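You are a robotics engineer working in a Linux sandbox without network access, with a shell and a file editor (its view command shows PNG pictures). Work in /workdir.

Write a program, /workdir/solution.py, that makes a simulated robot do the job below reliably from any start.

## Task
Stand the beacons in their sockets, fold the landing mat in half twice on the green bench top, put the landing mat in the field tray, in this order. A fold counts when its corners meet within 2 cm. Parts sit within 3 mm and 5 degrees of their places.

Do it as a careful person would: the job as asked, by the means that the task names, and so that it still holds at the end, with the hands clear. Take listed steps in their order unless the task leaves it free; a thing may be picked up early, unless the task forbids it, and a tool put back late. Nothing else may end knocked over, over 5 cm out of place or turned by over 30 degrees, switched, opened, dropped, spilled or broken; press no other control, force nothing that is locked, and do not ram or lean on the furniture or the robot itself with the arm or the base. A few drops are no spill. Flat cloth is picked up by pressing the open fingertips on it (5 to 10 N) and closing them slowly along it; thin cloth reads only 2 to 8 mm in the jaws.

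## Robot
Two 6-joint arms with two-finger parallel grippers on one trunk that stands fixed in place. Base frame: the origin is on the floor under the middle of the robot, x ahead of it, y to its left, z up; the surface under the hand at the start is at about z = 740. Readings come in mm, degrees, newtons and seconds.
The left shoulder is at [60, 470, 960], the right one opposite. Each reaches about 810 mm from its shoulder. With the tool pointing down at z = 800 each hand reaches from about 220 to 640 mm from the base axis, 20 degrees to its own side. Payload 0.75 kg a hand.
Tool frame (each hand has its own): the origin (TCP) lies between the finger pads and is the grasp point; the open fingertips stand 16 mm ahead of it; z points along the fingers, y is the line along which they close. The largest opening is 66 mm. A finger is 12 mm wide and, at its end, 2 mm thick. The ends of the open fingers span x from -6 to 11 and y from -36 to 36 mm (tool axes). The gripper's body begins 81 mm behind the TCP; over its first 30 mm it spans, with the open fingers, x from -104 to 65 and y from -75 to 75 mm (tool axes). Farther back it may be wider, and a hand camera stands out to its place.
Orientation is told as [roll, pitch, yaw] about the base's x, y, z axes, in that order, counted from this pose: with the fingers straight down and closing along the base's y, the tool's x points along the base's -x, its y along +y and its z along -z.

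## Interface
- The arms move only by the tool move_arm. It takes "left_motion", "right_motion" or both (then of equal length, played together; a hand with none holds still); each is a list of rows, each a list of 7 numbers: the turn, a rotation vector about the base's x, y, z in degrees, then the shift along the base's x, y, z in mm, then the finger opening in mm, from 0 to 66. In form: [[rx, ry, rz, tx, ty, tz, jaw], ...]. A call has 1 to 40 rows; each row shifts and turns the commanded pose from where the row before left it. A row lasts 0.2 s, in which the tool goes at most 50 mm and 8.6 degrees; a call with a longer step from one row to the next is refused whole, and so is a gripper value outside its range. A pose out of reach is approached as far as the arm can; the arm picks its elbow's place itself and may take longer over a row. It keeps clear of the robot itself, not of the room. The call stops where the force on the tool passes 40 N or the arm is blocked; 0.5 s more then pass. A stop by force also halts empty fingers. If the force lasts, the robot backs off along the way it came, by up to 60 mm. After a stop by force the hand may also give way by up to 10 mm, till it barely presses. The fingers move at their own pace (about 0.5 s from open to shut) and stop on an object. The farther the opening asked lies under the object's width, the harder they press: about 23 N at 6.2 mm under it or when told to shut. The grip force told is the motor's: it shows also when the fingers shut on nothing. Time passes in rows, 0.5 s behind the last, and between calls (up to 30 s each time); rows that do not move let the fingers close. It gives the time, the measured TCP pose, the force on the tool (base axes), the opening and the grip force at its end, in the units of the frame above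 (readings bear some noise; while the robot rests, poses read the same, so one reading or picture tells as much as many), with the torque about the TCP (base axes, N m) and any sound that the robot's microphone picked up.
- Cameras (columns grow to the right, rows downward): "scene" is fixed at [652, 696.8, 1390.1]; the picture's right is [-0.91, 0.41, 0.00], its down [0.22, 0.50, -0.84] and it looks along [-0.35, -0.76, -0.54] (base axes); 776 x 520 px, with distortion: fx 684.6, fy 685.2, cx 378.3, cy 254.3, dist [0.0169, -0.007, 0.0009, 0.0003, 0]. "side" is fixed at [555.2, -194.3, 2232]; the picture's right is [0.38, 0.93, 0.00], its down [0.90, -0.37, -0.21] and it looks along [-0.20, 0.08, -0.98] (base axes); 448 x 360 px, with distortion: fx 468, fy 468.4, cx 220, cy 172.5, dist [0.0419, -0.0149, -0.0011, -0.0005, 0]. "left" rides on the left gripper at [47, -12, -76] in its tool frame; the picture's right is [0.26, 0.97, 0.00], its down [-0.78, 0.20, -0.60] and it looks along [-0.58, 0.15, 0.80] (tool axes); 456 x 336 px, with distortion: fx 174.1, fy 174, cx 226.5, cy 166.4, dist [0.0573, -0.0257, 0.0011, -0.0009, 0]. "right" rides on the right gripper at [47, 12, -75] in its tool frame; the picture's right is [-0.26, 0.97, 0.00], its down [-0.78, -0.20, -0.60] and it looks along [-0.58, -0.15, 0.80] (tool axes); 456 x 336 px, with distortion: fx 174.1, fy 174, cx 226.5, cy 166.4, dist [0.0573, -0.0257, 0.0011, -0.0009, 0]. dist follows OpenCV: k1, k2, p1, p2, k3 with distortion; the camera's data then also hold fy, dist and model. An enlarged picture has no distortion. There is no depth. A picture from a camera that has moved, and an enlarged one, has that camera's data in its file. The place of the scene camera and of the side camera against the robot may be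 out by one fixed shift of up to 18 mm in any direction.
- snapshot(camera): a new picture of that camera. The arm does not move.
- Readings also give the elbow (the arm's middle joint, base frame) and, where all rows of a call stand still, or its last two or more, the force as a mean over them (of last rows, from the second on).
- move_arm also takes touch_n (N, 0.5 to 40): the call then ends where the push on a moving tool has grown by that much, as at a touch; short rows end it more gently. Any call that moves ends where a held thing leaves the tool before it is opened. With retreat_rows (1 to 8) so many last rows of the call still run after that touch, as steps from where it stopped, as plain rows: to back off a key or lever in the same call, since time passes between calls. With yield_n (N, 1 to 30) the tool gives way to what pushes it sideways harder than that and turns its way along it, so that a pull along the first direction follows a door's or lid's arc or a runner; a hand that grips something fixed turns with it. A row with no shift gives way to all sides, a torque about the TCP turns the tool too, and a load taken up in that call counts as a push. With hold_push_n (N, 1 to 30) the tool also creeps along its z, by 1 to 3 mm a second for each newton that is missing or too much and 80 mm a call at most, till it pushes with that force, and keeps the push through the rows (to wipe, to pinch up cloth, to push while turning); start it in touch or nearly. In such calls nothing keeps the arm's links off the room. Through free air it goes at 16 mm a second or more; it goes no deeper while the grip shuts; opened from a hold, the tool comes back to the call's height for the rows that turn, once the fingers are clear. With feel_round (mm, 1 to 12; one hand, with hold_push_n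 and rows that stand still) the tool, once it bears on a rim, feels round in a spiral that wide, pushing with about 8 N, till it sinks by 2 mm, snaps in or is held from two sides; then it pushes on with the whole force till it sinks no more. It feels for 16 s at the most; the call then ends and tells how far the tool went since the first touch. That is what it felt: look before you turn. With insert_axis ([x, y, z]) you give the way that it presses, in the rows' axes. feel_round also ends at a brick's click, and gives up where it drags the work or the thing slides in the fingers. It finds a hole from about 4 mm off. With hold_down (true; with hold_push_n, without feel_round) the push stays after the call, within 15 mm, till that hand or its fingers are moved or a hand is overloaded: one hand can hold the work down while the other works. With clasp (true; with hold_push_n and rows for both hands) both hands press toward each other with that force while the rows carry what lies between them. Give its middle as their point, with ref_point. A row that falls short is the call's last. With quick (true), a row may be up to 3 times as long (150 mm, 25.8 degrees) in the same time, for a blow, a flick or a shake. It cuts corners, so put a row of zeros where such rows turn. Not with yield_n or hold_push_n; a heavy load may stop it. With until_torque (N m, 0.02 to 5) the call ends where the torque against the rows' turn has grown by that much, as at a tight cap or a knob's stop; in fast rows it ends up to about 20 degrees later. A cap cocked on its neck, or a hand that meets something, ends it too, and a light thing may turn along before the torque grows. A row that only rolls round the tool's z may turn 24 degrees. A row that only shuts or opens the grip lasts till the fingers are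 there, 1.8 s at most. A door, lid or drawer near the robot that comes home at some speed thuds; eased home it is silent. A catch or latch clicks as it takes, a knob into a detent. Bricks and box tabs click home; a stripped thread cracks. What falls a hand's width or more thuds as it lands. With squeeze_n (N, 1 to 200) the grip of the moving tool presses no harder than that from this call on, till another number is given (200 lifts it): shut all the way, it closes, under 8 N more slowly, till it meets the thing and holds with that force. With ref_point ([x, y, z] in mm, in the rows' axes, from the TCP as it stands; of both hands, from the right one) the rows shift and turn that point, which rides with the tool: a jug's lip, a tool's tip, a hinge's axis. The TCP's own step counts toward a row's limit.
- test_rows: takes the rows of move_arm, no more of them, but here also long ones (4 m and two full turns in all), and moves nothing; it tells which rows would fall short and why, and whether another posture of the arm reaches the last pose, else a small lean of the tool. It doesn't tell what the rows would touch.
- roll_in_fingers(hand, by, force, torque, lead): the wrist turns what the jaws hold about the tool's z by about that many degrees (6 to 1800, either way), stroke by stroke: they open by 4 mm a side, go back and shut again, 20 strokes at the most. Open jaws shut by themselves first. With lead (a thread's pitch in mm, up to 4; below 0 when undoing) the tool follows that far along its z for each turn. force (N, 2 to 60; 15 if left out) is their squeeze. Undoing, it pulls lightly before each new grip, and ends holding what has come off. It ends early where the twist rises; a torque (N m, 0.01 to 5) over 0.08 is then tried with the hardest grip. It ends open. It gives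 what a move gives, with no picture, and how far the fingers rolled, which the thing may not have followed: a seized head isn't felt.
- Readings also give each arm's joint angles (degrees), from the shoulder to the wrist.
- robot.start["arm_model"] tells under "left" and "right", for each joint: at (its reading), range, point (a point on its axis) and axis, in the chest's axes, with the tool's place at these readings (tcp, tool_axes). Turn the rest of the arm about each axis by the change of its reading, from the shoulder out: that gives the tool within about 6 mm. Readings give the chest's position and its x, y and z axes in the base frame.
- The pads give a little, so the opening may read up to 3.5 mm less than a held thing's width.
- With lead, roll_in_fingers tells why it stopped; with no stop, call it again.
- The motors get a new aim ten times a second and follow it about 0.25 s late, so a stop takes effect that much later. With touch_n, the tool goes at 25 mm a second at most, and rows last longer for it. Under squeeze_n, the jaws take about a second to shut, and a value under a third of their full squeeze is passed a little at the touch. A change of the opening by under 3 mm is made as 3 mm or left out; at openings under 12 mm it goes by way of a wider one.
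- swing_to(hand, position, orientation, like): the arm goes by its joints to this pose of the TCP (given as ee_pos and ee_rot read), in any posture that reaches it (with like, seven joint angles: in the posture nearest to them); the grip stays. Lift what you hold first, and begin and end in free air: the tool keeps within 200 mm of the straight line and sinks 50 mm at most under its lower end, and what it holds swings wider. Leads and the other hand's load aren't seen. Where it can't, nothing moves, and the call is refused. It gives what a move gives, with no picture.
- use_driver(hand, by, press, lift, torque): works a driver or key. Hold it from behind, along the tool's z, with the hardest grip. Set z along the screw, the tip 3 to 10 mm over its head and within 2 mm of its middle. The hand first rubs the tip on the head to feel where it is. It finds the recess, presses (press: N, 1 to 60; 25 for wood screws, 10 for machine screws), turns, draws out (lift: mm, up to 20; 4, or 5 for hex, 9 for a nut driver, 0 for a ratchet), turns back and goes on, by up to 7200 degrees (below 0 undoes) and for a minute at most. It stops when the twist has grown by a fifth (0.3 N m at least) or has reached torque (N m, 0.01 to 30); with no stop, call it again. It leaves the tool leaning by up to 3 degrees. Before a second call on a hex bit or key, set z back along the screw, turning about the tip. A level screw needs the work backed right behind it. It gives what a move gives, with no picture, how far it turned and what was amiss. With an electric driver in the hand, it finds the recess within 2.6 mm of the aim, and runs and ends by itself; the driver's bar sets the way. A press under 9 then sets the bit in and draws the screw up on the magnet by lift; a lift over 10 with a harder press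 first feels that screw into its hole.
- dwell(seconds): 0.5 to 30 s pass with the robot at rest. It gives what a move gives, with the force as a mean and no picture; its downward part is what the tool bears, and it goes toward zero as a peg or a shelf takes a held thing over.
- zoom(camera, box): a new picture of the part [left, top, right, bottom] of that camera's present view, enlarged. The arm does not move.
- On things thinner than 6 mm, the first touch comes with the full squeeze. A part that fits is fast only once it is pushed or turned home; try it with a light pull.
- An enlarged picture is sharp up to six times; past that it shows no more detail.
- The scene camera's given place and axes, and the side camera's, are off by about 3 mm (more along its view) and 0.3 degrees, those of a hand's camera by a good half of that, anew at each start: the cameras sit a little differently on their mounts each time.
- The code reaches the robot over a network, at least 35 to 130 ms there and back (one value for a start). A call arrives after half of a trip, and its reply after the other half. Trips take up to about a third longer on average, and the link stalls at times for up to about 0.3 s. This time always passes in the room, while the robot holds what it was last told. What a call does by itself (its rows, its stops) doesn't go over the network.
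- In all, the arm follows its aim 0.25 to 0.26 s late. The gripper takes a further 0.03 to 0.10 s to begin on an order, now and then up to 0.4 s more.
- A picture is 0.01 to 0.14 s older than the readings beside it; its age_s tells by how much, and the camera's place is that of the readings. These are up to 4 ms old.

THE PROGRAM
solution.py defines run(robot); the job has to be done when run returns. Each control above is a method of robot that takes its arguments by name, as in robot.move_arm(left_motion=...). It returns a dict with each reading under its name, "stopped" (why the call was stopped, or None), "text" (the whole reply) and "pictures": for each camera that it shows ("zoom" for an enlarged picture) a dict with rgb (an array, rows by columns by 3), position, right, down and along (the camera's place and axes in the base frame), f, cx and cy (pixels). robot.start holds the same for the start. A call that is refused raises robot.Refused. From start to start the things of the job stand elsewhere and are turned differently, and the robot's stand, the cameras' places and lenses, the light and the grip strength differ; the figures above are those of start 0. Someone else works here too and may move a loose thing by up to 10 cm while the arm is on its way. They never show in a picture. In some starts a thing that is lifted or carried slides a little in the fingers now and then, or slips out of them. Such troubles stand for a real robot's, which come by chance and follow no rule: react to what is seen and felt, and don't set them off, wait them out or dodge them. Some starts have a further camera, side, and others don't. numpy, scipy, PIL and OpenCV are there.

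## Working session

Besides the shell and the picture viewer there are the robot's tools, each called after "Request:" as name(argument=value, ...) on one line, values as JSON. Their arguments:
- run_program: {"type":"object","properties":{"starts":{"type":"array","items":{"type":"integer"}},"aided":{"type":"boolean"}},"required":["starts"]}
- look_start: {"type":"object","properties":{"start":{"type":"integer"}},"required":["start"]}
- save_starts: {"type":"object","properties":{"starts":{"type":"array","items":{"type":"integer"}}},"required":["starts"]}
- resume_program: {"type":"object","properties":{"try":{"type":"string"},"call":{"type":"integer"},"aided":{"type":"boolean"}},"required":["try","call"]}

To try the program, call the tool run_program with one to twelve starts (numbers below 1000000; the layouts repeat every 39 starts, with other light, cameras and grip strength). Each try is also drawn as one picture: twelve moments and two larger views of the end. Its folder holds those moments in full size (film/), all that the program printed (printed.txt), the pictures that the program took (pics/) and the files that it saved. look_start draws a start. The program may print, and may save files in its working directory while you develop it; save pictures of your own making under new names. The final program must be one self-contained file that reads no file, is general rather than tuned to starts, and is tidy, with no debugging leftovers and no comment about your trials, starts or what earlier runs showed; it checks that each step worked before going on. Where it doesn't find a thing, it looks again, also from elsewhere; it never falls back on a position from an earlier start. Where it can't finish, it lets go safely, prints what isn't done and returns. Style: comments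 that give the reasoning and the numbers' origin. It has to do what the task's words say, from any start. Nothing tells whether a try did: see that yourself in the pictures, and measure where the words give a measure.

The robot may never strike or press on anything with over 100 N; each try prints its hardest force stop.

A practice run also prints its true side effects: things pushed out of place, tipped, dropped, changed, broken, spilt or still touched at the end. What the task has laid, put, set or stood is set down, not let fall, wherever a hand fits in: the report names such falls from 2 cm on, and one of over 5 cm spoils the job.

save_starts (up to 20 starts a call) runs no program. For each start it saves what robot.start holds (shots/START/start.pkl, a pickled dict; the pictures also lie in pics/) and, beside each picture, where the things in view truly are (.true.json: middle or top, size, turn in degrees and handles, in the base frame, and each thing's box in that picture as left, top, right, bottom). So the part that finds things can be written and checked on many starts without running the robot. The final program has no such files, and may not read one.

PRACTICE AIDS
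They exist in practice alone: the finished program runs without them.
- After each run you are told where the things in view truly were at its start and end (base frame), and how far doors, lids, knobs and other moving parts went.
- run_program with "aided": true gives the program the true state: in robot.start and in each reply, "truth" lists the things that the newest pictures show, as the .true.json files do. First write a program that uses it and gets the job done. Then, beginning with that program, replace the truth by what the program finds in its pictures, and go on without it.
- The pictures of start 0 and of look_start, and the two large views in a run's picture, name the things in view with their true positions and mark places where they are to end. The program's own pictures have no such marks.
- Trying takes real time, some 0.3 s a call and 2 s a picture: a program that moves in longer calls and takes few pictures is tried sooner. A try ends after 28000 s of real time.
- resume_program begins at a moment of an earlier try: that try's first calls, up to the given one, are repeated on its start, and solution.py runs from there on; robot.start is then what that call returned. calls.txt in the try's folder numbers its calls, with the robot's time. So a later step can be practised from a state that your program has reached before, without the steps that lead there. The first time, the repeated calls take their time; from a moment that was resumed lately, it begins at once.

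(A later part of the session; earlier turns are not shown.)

```bash
cd /workdir; for s in 17 3 6 7 20 11 14 16 19 24 33; do echo "== $s $(grep -h '^VAR' runs/030_start$s/log.txt | cut -c5-)"; grep -h "^FOLD1\|^F2=\|^IN=" runs/030_start$s/log.txt | cut -c1-125; done; echo; for s in 1 17 3 6 7 20 11 14 16 19 24 33; do echo "== 027 $s"; grep -h "^[A-Za-z0-9]*= " runs/027_start$s/log.txt | cut -c1-125; done
```

```text
== 17 inset 13.0 low 4 jaws2 66.0 second (6, 22, 54) over 58
FOLD1 err [-1, -1, 1] [13, 15, 11] open 0.44
F2= [[1, -1, 2], [8, 15, 1], [-9, -5, 15], [-1, -8, 0]] at [419, 99] spread 30 flat 26 open 0.19
IN= [[-25, 7, 6], [20, 14, 13], [10, -15, 16], [-4, -6, 4]] at [477, -422] spread 46 flat 46 open 0.15
== 3 inset 13.0 low 9 jaws2 66.0 second (9, 3, 0) over 44
FOLD1 err [3, -4, 6] [9, 12, 6] open 0.45
F2= [[8, -13, 1], [-8, 27, 9], [-7, 2, 15], [8, -15, 0]] at [433, 93] spread 46 flat 45 open 0.21
IN= [[-21, 5, 4], [19, 11, 4], [20, -9, 16], [-18, -7, 4]] at [467, -422] spread 44 flat 42 open 0.17
== 6 inset 13.0 low 4 jaws2 56.0 second (11, 14, 40) over 44
FOLD1 err [-2, -9, 2] [-5, 0, 1] open 0.43
F2= [[-26, 13, 0], [14, -8, 4], [28, -15, 9], [-15, 10, 0]] at [401, 72] spread 61 flat 60 open 0.2
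IN= [[-25, 5, 5], [8, -1, 8], [29, -14, 15], [-12, 10, 4]] at [473, -417] spread 59 flat 58 open 0.17
== 7 inset 13.0 low 9 jaws2 56.0 second (6, 22, 54) over 58
FOLD1 err [-2, -11, 7] [0, 16, 5] open 0.45
F2= [[2, -2, 1], [-10, 1, 3], [3, 1, 8], [6, 1, 0]] at [423, 61] spread 16 flat 16 open 0.19
IN= [[4, -2, 5], [-9, 0, 5], [5, -4, 15], [-1, 7, 4]] at [494, -408] spread 18 flat 15 open 0.18
== 20 inset 13.0 low 4 jaws2 56.0 second (9, 3, 0) over 58
FOLD1 err [-7, -5, 11] [-18, 0, 6] open 0.46
F2= [[4, -6, 1], [-16, 6, 16], [3, 7, 11], [9, -6, 0]] at [429, 85] spread 32 flat 28 open 0.22
IN= [[-8, -4, 4], [-10, 9, 17], [9, 5, 13], [9, -11, 4]] at [492, -452] spread 31 flat 28 open 0.2
== 11 inset 9.0 low 9 jaws2 66.0 second (11, 14, 40) over 44
FOLD1 err [1, -5, 1] [-5, 6, 13] open 0.47
F2= [[5, -4, 1], [-6, 10, 9], [-7, -3, 15], [7, -3, 0]] at [420, 68] spread 21 flat 18 open 0.2
IN= [[-6, 11, 4], [2, 16, 9], [18, -16, 18], [-15, -10, 4]] at [440, -378] spread 39 flat 36 open 0.16
== 14 inset 9.0 low 4 jaws2 66.0 second (6, 22, 54) over 44
FOLD1 err [17, -7, 0] [15, 15, 8] open 0.46
F2= [[16, 14, 0], [-3, 12, 16], [-16, -36, 2], [4, 10, 0]] at [381, 72] spread 59 flat 59 open 0.2
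IN= [[-6, 25, 4], [10, 3, 18], [-2, -37, 9], [-2, 9, 4]] at [427, -446] spread 62 flat 62 open 0.17
== 16 inset 9.0 low 9 jaws2 66.0 second (9, 3, 0) over 58
FOLD1 err [-5, -10, 4] [20, 8, 11] open 0.42
F2= [[21, 6, 4], [6, 50, 5], [-39, -74, 25], [13, 17, 0]] at [367, 45] spread 133 flat 132 open 0.21
== 19 inset 9.0 low 4 jaws2 56.0 second (11, 14, 40) over 58
FOLD1 err [-2, -8, 3] [12, 9, 2] open 0.47
F2= [[-8, -14, 1], [5, 30, 4], [4, 2, 8], [0, -19, 0]] at [433, 88] spread 50 flat 49 open 0.22
IN= [[-26, -1, 6], [-10, 44, 5], [39, -18, 7], [-3, -26, 4]] at [460, -393] spread 79 flat 79 open 0.21
== 24 inset 9.0 low 9 jaws2 56.0 second (6, 22, 54) over 44
FOLD1 err [-2, -4, 7] [-17, 4, 1] open 0.45
F2= [[-8, 25, 0], [-5, -33, 20], [7, -14, 5], [6, 22, 0]] at [405, 72] spread 62 flat 59 open 0.18
IN= [[-15, 19, 5], [8, -22, 39], [17, -18, 6], [-9, 21, 4]] at [479, -416] spread 59 flat 50 open 0.16
== 33 inset 9.0 low 4 jaws2 56.0 second (9, 3, 0) over 44
FOLD1 err [2, -13, 4] [22, 6, 5] open 0.39
F2= [[11, -19, 5], [-14, 40, 0], [-12, -11, 6], [16, -10, 0]] at [358, 105] spread 64 flat 64 open 0.21
IN= [[12, -10, 9], [-32, 35, 10], [10, -11, 8], [9, -14, 4]] at [448, -393] spread 64 flat 64 open 0.19

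== 027 1
F2= [[11, -2, 3], [-9, -4, 0], [-4, 15, 10], [1, -9, 3]] at [447, 9] spread 26 flat 25 open 0.19
G0= [[9, 0, 10], [0, 0, 0], [-14, 7, 6], [6, -6, 2]] at [438, 13] spread 25 flat 24 open 0.18
G1= [[10, 1, 3], [3, -5, 0], [-14, 8, 8], [0, -4, 4]] at [431, 18] spread 25 flat 25 open 0.17
IN= [[13, -5, 5], [-4, 7, 5], [-13, 4, 15], [3, -6, 8]] at [443, -392] spread 29 flat 27 open 0.16
== 027 17
F2= [[1, -5, 18], [0, -10, 9], [7, 18, 23], [-9, -2, 11]] at [421, 19] spread 32 flat 29 open 0.19
G0= [[11, -5, 14], [6, -8, 5], [-11, 16, 7], [-6, -2, 18]] at [425, 20] spread 31 flat 30 open 0.18
G1= [[-1, 7, 9], [6, -1, 1], [-1, -1, 12], [-4, -6, 17]] at [419, 24] spread 20 flat 13 open 0.17
IN= [[5, 9, 16], [6, -1, 9], [-8, 1, 22], [-4, -8, 24]] at [447, -389] spread 21 flat 19 open 0.16
== 027 3
F2= [[74, -5, 4], [-18, 5, 0], [-15, -19, 0], [-41, 19, 1]] at [409, 11] spread 117 flat 117 open 0.21
== 027 6
F2= [[-4, 10, 17], [-13, -1, 0], [18, -1, 6], [0, -9, 6]] at [412, 9] spread 32 flat 31 open 0.17
G0= [[-15, -3, 16], [1, 20, 0], [9, -10, 1], [4, -8, 5]] at [404, -6] spread 31 flat 30 open 0.15
G1= [[-16, -4, 17], [6, 15, 0], [6, -8, 2], [4, -4, 5]] at [399, -3] spread 33 flat 28 open 0.15
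IN= [[-12, 1, 22], [0, 19, 4], [5, -11, 6], [7, -9, 6]] at [438, -434] spread 30 flat 29 open 0.13
== 027 7
F2= [[62, 10, 3], [24, -4, 0], [-40, -32, 7], [-45, 27, 0]] at [389, 5] spread 111 flat 111 open 0.23
== 027 20
F2= [[17, -2, 11], [-18, -17, 9], [6, 11, 0], [-5, 9, 11]] at [449, 12] spread 38 flat 38 open 0.18
G0= [[11, 1, 1], [-9, -17, 1], [1, 9, 5], [-2, 7, 9]] at [447, 9] spread 28 flat 28 open 0.16
G1= [[8, -8, 1], [-13, -10, 0], [6, 5, 2], [-1, 13, 7]] at [451, 0] spread 26 flat 25 open 0.14
IN= [[-2, -6, 5], [-3, -2, 4], [8, 1, 8], [-3, 7, 11]] at [452, -476] spread 14 flat 13 open 0.13
== 027 11
F2= [[2, 2, 12], [-10, -6, 0], [10, 1, 9], [-3, 2, 8]] at [469, 6] spread 23 flat 22 open 0.19
G0= [[-6, 7, 1], [-1, 1, 0], [10, 2, 0], [-4, -9, 5]] at [453, -7] spread 19 flat 18 open 0.16
G1= [[-5, 7, 1], [-1, 0, 0], [10, 1, 0], [-4, -9, 6]] at [454, -7] spread 19 flat 18 open 0.16
IN= [[-6, -3, 10], [-7, 5, 8], [12, 7, 4], [1, -10, 8]] at [432, -414] spread 21 flat 20 open 0.15
== 027 14
F2= [[39, 1, 1], [14, -15, 1], [-25, 7, 0], [-27, 8, 0]] at [428, 15] spread 66 flat 66 open 0.2
G0= [[17, -6, 0], [11, -16, 0], [-9, 9, 0], [-20, 13, 0]] at [443, 14] spread 42 flat 42 open 0.18
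G1= [[21, -24, 24], [2, -8, 0], [-6, 13, 0], [-17, 19, 0]] at [442, 16] spread 63 flat 58 open 0.18
IN= [[41, -30, 29], [-10, -16, 5], [-13, 19, 4], [-18, 27, 4]] at [414, -437] spread 86 flat 82 open 0.16
== 027 16
F2= [[25, 7, 0], [-31, -7, 0], [-5, -7, 1], [11, 6, 0]] at [440, 6] spread 57 flat 57 open 0.19
G0= [[20, 9, 0], [-10, -5, 0], [-9, -9, 5], [-1, 5, 0]] at [438, 4] spread 33 flat 33 open 0.18
G1= [[6, 15, 0], [-5, -1, 0], [2, 2, 3], [-4, -15, 2]] at [437, -12] spread 32 flat 32 open 0.16
IN= [[4, 19, 4], [-5, -3, 4], [5, -1, 9], [-5, -16, 5]] at [445, -410] spread 35 flat 35 open 0.16
== 027 19
F2= [[16, 11, 9], [-19, -19, 0], [10, -4, 2], [-6, 11, 0]] at [447, -3] spread 47 flat 46 open 0.17
G0= [[4, 9, 4], [-8, -4, 0], [1, -14, 4], [3, 10, 0]] at [444, -6] spread 25 flat 24 open 0.16
G1= [[5, 9, 4], [-8, -4, 0], [0, -14, 4], [4, 10, 0]] at [444, -6] spread 25 flat 24 open 0.16
IN= [[3, 10, 9], [-4, 4, 4], [5, -20, 7], [-3, 7, 4]] at [440, -429] spread 30 flat 30 open 0.14
== 027 24
F2= [[81, -2, 0], [-12, -41, 2], [-7, 19, 7], [-63, 24, 3]] at [396, 15] spread 147 flat 146 open 0.21
== 027 33
F2= [[31, 13, 14], [-16, -27, 0], [-7, 10, 0], [-7, 5, 1]] at [406, 0] spread 63 flat 61 open 0.18
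G0= [[10, 9, 6], [-15, -27, 0], [2, 12, 0], [3, 5, 0]] at [409, 0] spread 44 flat 44 open 0.16
G1= [[10, -8, 14], [-15, -19, 0], [2, 16, 0], [3, 12, 0]] at [409, 5] spread 39 flat 39 open 0.16
IN= [[7, -14, 8], [-17, -1, 4], [6, 10, 4], [3, 5, 6]] at [439, -420] spread 28 flat 27 open 0.14
```

```bash
cd /workdir; python3 dev/kv.py 4 400 0 runs/030_start{17,3,6,7,20,11,14,16,19,24,33}/k*_F2.pkl
```

```text
(no output)
```

View /workdir/view/a.png

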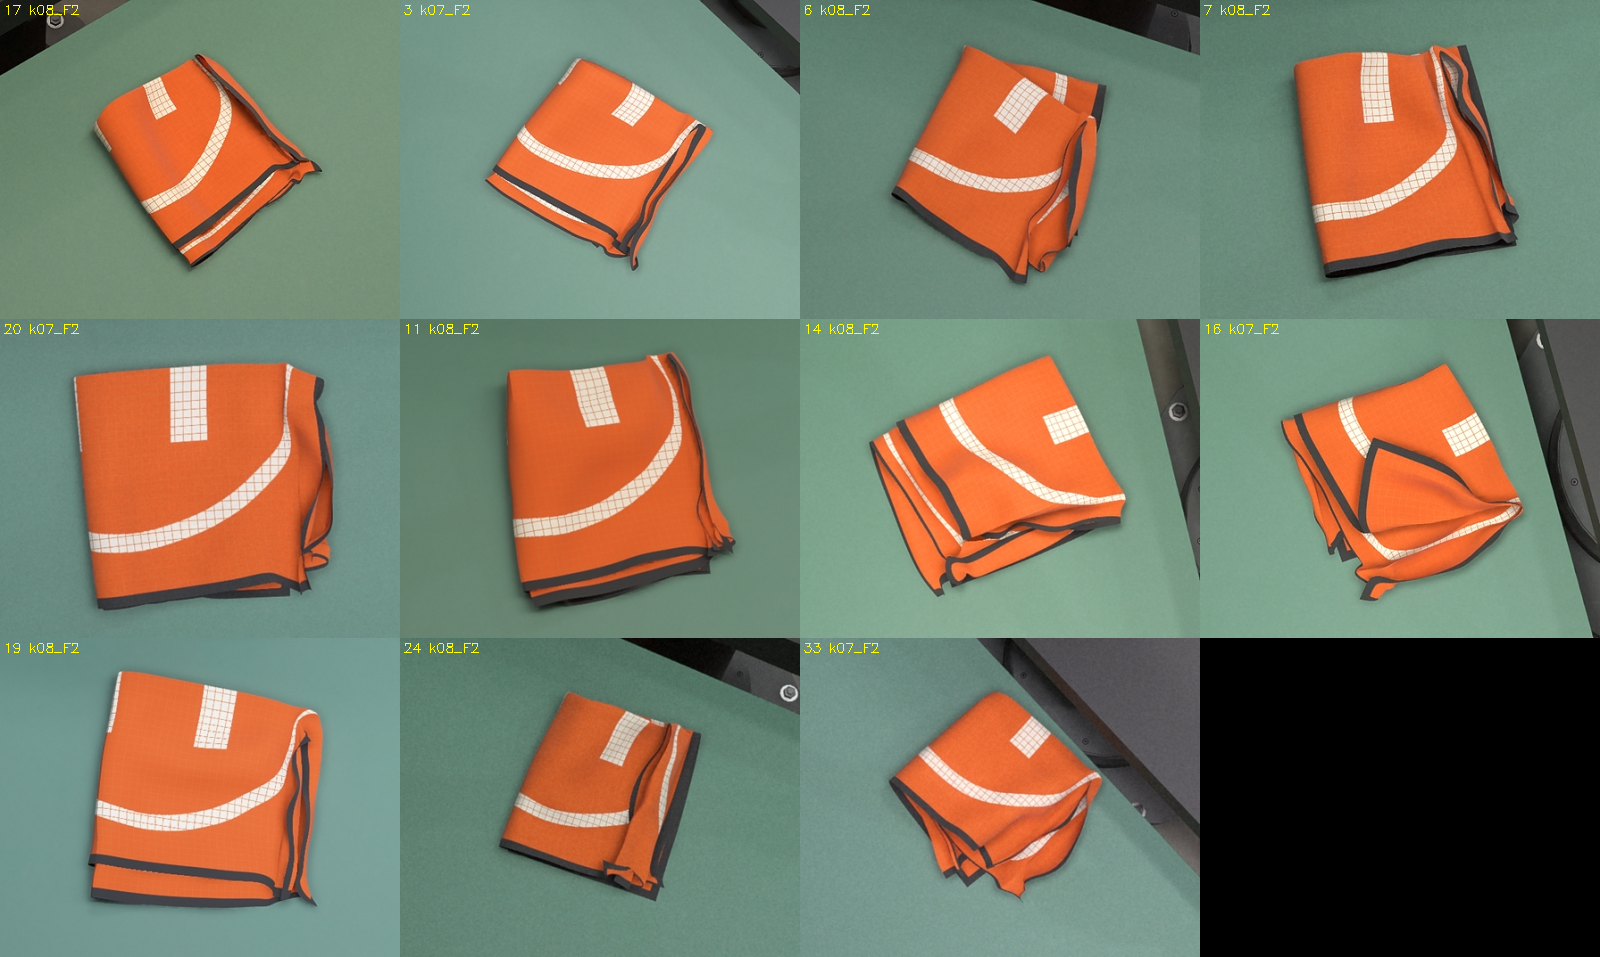

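```bash
cd /workdir; wc -l src/*.py; ls dev
```

```text
   79 src/05_dev.py
  156 src/10_geometry.py
  252 src/20_vision.py
  196 src/22_kit.py
   64 src/25_mat.py
  181 src/30_rig.py
   86 src/35_room.py
  257 src/40_beacons.py
  162 src/50_pinch.py
   97 src/55_iron.py
  236 src/60_fold.py
 1766 total
after.py
base0.py
c0.py
c1.py
cam.py
camerr.py
col.py
dec.py
e1.py
e10.py
e11.py
e12.py
e13.py
e14.py
e15.py
e16.py
e17.py
e18.py
e19.py
e2.py
e20.py
e21.py
e22.py
e23.py
e3.py
e4.py
e5.py
e6.py
e7.py
e8.py
e9.py
f2.py
h.py
ir.py
kin.py
kv.py
last.sh
lib.py
m.py
mock.py
mont.py
old_60.py
old_60_027.py
old_60_028.py
old_60_029.py
old_60_030.py
old_60_midlift.py
p1.py
pio.py
reg.py
search.py
study.py
summ.py
t_b.py
t_kit.py
t_ly.py
t_ly2.py
t_mat.py
t_tray.py
tidy0.py
vis0.py
wb.py
```

```bash
cd /workdir; cat dev/old_60_030.py; cat dev/e22.py
```

```text
# ---------------------------------------------------------------- steps 2 and 3: the mat

OUTWARD = {"left": 1, "right": -1}
MIDLINE = 72.0         # y of the first fold: both hands can then reach the strip's right end


class Folding:
    """Spreads the mat, folds it twice and takes it to the tray. The mat lies rumpled, with a
    corner turned over, so it is first hung up by its near edge and laid down flat."""

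    def __init__(self, rig, room):
        self.rig, self.room = rig, room
        self.pincher = Pincher(rig, room)

    def look(self, *region):
        self.rig.park()
        mat = self.room.look_at_mat(*region)
        if mat.outline is None:
            raise Trouble("the mat was not found")
        return mat

    def move(self, poses, **options):
        """Carry the mat through a list of poses of both hands."""
        self.rig.follow({side: [pose[side] for pose in poses] for side in poses[0]}, **options)
        self.check(poses[0])

    def check(self, sides):
        if any(self.rig.opening(side) < CLOTH for side in sides):
            raise Trouble("the mat slipped out of the fingers")

    # ---- spreading

    @staticmethod
    def near_holds(mat):
        corners = sorted(sorted(mat.corners(), key=lambda c: c.tip[0])[:2], key=lambda c: -c.tip[1])
        return {side: Hold(c.tip, way(heading_of(c.inward) - 45 * OUTWARD[side]),
                           way(heading_of(c.inward) + 45 * OUTWARD[side]), DEV['inset'], jaws=DEV['jaws1']).within_reach(side)
                for side, c in zip(SIDES, corners)}

    def draw_clear(self, mat, holds, lack):
        """Draw the mat away from the robot's stand by a fingertip on its far side; pushing it
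        would crease it."""
        rig = self.rig
        far = sorted(sorted(mat.corners(), key=lambda c: c.tip[0])[2:], key=lambda c: -c.tip[1])
        point = far[0].tip + 85 * unit(far[1].tip - far[0].tip) + 26 * unit(holds["left"].tip - far[0].tip)
        pull = unit(sum(max(lack[side], 0) * unit(point - holds[side].tip) for side in SIDES))
        pull = at_height(pull * (max(lack.values()) + 22) / pull[0], 0)
        point = at_height(point, BENCH + 1)
        pose = tips_at(point, reaching("left", point + pull, tool_axes(heading_of(point - SHOULDER["left"]))).R)
        rig.go({"left": pose.shifted(100 * UP)}, step=48.0, jaws={"left": 14})
        rig.hand_view("left", self.room.marks)
        for height in (45, 16):
            rig.go({"left": pose.shifted(height * UP)})
        rig.hold_still(["left"], 10, hold_push_n=4, insert_axis=DOWN)
        rig.go({"left": rig.pose("left").shifted(pull)}, step=10.0, hold_push_n=4, insert_axis=DOWN)
        rig.rise(["left"], 80, 30.0)
        say('PREDRAG', rnd(list(lack.values())), rnd(point), rnd(pull))  #DEV

    def take_near_edge(self):
        for _ in range(4):
            mat = self.look()
            holds = self.near_holds(mat)
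            lack = {side: 9 - stand_clearance(hold.pose()) for side, hold in holds.items()}
            if max(lack.values()) < 0:
                return self.pincher.take(holds)
            self.draw_clear(mat, holds, lack)
        raise Trouble("the mat lies too close to the robot")

    def spread(self, span):
        """Hang the mat up, far out, and draw it toward the robot so that it lands edge first."""
        def both(x, height, slack=0.0):
            return {side: reaching(side, np.array([x, MIDLINE + out * (span - slack) / 2, BENCH + height]),
                                   tool_axes(-90 * out)) for side, out in OUTWARD.items()}

        self.move([{side: self.rig.pose(side).shifted([30, 0, 130]) for side in SIDES}], step=30.0)
        self.move([both(420, 300, 20), both(490, 375, 10), both(575, 365)], step=30.0)
        self.rig.hold_still(SIDES, 5)
        self.move([both(472, 285), both(270, 150), both(208, 140)], step=25.0)
        dev_state(self.rig, 'LAID', (350, -160), (560, 340))  #DEV

    # ---- folding

    def fold_over(self, targets, length, over):
        """Lay the held edge on the far one, along an arc about the crease that is to form.
        `targets` are the far corners, each with its way out, for the hands that look for them;
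        `over(back, height)` gives both poses that far short of the targets."""
        rig = self.rig

        def arc(angle):
            forward, height = (length / 2 - 14) * way(angle)
            return length / 2 - forward, height

        for points, reach in (((arc(100), arc(80)), 80), ((arc(50),), 45), (((36, 58),), 22)):
            self.move([over(*point) for point in points], step=22.0)
            for side, (guess, outward) in targets.items():
                tip = corner_near(rig.hand_view(side)[0], guess, outward, reach)
                targets[side] = guess if tip is None else tip, outward
                say('AIM', side, tip is not None, rnd(targets[side][0]), 'nearest true', rnd(min(own()[:, :2] - targets[side][0], key=norm)))  #DEV
        self.move([over(DEV["flop"] + 4, 30)], step=18.0)
        self.move([over(DEV['flop'], 14)])
        rig.settle(over(DEV['flop'], DEV['low']), within=2.5, degrees=2, tries=2)
        self.check(SIDES)
        dev_state(rig, 'BEFORE', hands=list(targets)); say('  aim', rnd([t[0] for t in targets.values()]))  #DEV
        rig.set_jaws(dict.fromkeys(SIDES, 10))
        if DEV['wipe']:
            ahead = over(DEV['flop'] - DEV['wipe'], DEV['low'])
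            rig.go(ahead, step=9.0)
            dev_state(rig, 'WIPED')  #DEV
        rig.rise(SIDES, 90, 20.0)

    def fold_once(self):
        holds = self.take_near_edge()
        insets = {side: hold.inset + 1 for side, hold in holds.items()}
        span = MAT + 2 - sum(insets.values())
        self.spread(span - 3)
        targets = {side: (np.array([420.0, MIDLINE + 172 * out]), np.array([1.0, out])) for side, out in OUTWARD.items()}

        def over(back, height):
            edge = targets["left"][0] - targets["right"][0]
            along, extra = unit(edge), max(0.0, norm(edge) - sum(insets.values()) - span) / 2
            return {side: reaching(side, at_height(targets[side][0] - out * (insets[side] + extra) * along
                                                   + back * left_of(along), BENCH + height),
                                   tool_axes(heading_of(-out * along))) for side, out in OUTWARD.items()}

        self.fold_over(targets, MAT - holds["left"].bite, over)

    def end_holds(self, strip):
        """The strip is only 155 mm wide. The right hand stands on its open corner; the left leans
        in from the robot's side to the crease, as far as it takes to clear the right."""
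        corners = sorted((c.tip for c in strip.corners()), key=lambda p: p[1])
        (crease, pair), far_end = sorted(corners[:2], key=lambda p: p[0]), corners[2:]
        lengthwise = unit(sum(far_end) - crease - pair)
        across = -left_of(lengthwise)

        def holds(left, right):
            return {"left": Hold(crease + 15 * across, across, lengthwise, 0.0, left, DEV['jaws2'], outside=3.0),
                    "right": Hold(pair, across, lengthwise, -15.0, right, DEV['jaws2'], outside=3.0)}

        def margin(holds):
            poses = {side: hold.pose() for side, hold in holds.items()}
            return min(gap_between(*poses.values()) - 10, stand_clearance(poses["left"]),
                       *(reach_to_spare(*item) + 5 for item in poses.items()), 16)

        holds = max((holds(left, right) for right in range(0, -21, -4) for left in range(16, 43, 2)), key=margin)
        say('F2 holds', rnd([h.edge for h in holds.values()]), [h.lean for h in holds.values()], 'gap', rnd(gap_between(holds["left"].pose(), holds["right"].pose())), 'spare', rnd([reach_to_spare(s, holds[s].pose()) for s in SIDES]), 'stand', rnd(stand_clearance(holds['left'].pose())))  #DEV
        return holds

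    def fold_again(self, strip):
        """The right hand cannot reach the strip's left end, so the strip is first drawn to the right."""
        rig = self.rig
        holds = self.end_holds(strip)
        rig.go({side: hold.pose(130).shifted([0, 110 * OUTWARD[side], 0]) for side, hold in holds.items()}, step=48.0)
        DEV['down'] = True  #DEV
        holds = self.pincher.take(holds)
        DEV['down'] = False; brief(rig, 'EASED', 'right')  #DEV
        hold, grip = holds["right"], rig.tips("right")[:2]
        offsets = {"left": 0.985 * (rig.tips("left")[:2] - grip), "right": 0.0}

        def both(point, height):
            return {side: reaching(side, at_height(point + offsets[side], BENCH + height),
                                   tool_axes(heading_of(hold.along), holds[side].lean), sideways=True) for side in SIDES}

        drawn = grip - (grip[1] + 168) * hold.inward
        self.move([both((grip + drawn) / 2, 60), both(drawn, 120)], step=20.0)
        dev_state(rig, 'DRAWN', hands=['right'])  #DEV
        targets = {"right": (drawn + 215 * hold.inward - hold.inset * hold.along, hold.inward + hold.along)}
        self.fold_over(targets, MAT - 8 - hold.bite,
                       lambda back, height: both(targets["right"][0] + hold.inset * hold.along - back * hold.inward, height))

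    def squeeze(self, tip, inward, by, floor=BENCH, sides=SIDES):
        """With the outer finger on a corner that stands out, close the fingers by `by`."""
        rig, jaws = self.rig, float(np.clip(by + 12, 46, 62))
        options = [(side, Hold(tip + jaws / 2 * inward, sense * left_of(inward), inward, 0.0, jaws=jaws, floor=floor, on_edge=False).within_reach(side))
                   for side in sides for sense in (1, -1) if sense * left_of(inward) @ unit(tip - SHOULDER[side][:2]) > -0.3]
        side, hold = min(options, key=lambda o: abs(o[1].lean) + 20 * max(0, 18 - reach_to_spare(o[0], o[1].pose())))
        self.pincher.level(self.pincher.come_down({side: hold}))
        brief(rig, 'DOWN %s %s %.0f' % (side, rnd(inward, 2), jaws), side)  #DEV
        rest = max(jaws - by, 12.0)
        rig.play({side: [(np.zeros(3), np.zeros(3), jaw) for jaw in (*np.arange(jaws - 4, rest + 2, -4), rest, rest, rest)]},
                 hold_push_n=PUSH, insert_axis=DOWN)
        brief(rig, 'SHUT %.0f' % rig.opening(side), side)  #DEV
        rig.rise([side], 70, 20.0)
        self.room.forget_mat()

    # ---- into the tray

    def stow(self, packet, outward):
        """Taken by its last crease, the packet trails with its layers in place."""
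        rig, room = self.rig, self.room
        corners = sorted((c.tip for c in packet.corners()), key=lambda p: p @ outward)
        near, far = sorted(corners[:2], key=lambda p: -p @ left_of(outward))
        along = way(heading_of(outward) - 90 + np.clip(wrap(heading_of(far - near) - heading_of(outward) + 90), -25, 25))
        inward = left_of(along)
        depth = (np.mean(corners[2:], 0) - (near + far) / 2) @ inward
        room.look_at_tray()
        self.pincher.take({"right": Hold((near + far) / 2, along, inward, 0.0, jaws=DEV['sjaws'], tilt=0.0, outside=6.0).within_reach("right")}, level=False)
        tray = room.tray

        def at(left, height):
            return {"right": tips_at(at_height(tray.middle + left * left_of(tray.ahead), BENCH + height), tool_axes(heading_of(tray.ahead)))}

        end = -(depth / 2 + 5)
        dev_state(rig, 'SPINE')  #DEV
        rig.rise(["right"], 25)
        if DEV['over'] > 50: self.move([at(235, 30), at(160, 58), at(0, 58), at(end + 15, 38)], step=15.0)
        else: self.move([at(200, 20), at(150, 44), at(90, 44), at(40, 26), at(end + 15, 22)], step=15.0)
        rig.settle(at(end, 16), within=3, degrees=2)
        rig.set_jaws({"right": 20})
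        rig.rise(["right"], 90, 20.0)
STARTS = [1, 17, 3, 6, 7, 20, 11, 14, 16, 19, 24, 33]
def run(robot):
    try: job(robot)
    except Trouble as t: say('GAVE UP', t); print('GAVE UP', t)
def job(robot):
    n = STARTS.index(which(robot)); DEV['quiet'] = True
    DEV['jaws1'] = 54.0; DEV['inset'] = (13.0, 9.0)[n // 6]; DEV['sjaws'] = 32.0; DEV['over'] = (58, 44)[n // 2 % 2]
    DEV['low'], DEV['flop'], DEV['wipe'] = ((9, 12, 36), (4, 18, 48))[n % 2]
    DEV['jaws2'] = (66.0, 56.0)[n // 3 % 2]
    second = ((11, 14, 40), (6, 22, 54), (9, 3, 0))[n % 3]
    say('VAR inset', DEV['inset'], 'low', DEV['low'], 'jaws2', DEV['jaws2'], 'second', second, 'over', DEV['over'])
    rig = Rig(robot); room = Room(rig); room.survey(); set_frame(room, room.look_at_mat())
    Beacons(rig, room).run(); say('BEACONS done', rig.readings['clock'])
    f = Folding(rig, room)
    f.fold_once()
    strip = f.look((200, -200), (600, 320)); t = own(); dev_state(rig, 'F1', (270, -140), (490, 250))
    say('FOLD1 err', rnd(t[0] - t[3]), rnd(t[1] - t[2]), 'open', opened())
    DEV['low'], DEV['flop'], DEV['wipe'] = second
    f.fold_again(strip)
    def look(tag, low=(200, -260), high=(560, 200)):
        packet = f.look(low, high); c = packet.outline.mean(0); dev_state(rig, tag, c - 110, c + 110); report(tag + '='); return packet
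    packet = look('F2')
    if spread(own()) > 80: raise Trouble('fold 2')
    f.stow(packet, way(90)); c = room.tray.middle; look('IN', c - 140, c + 140)
```

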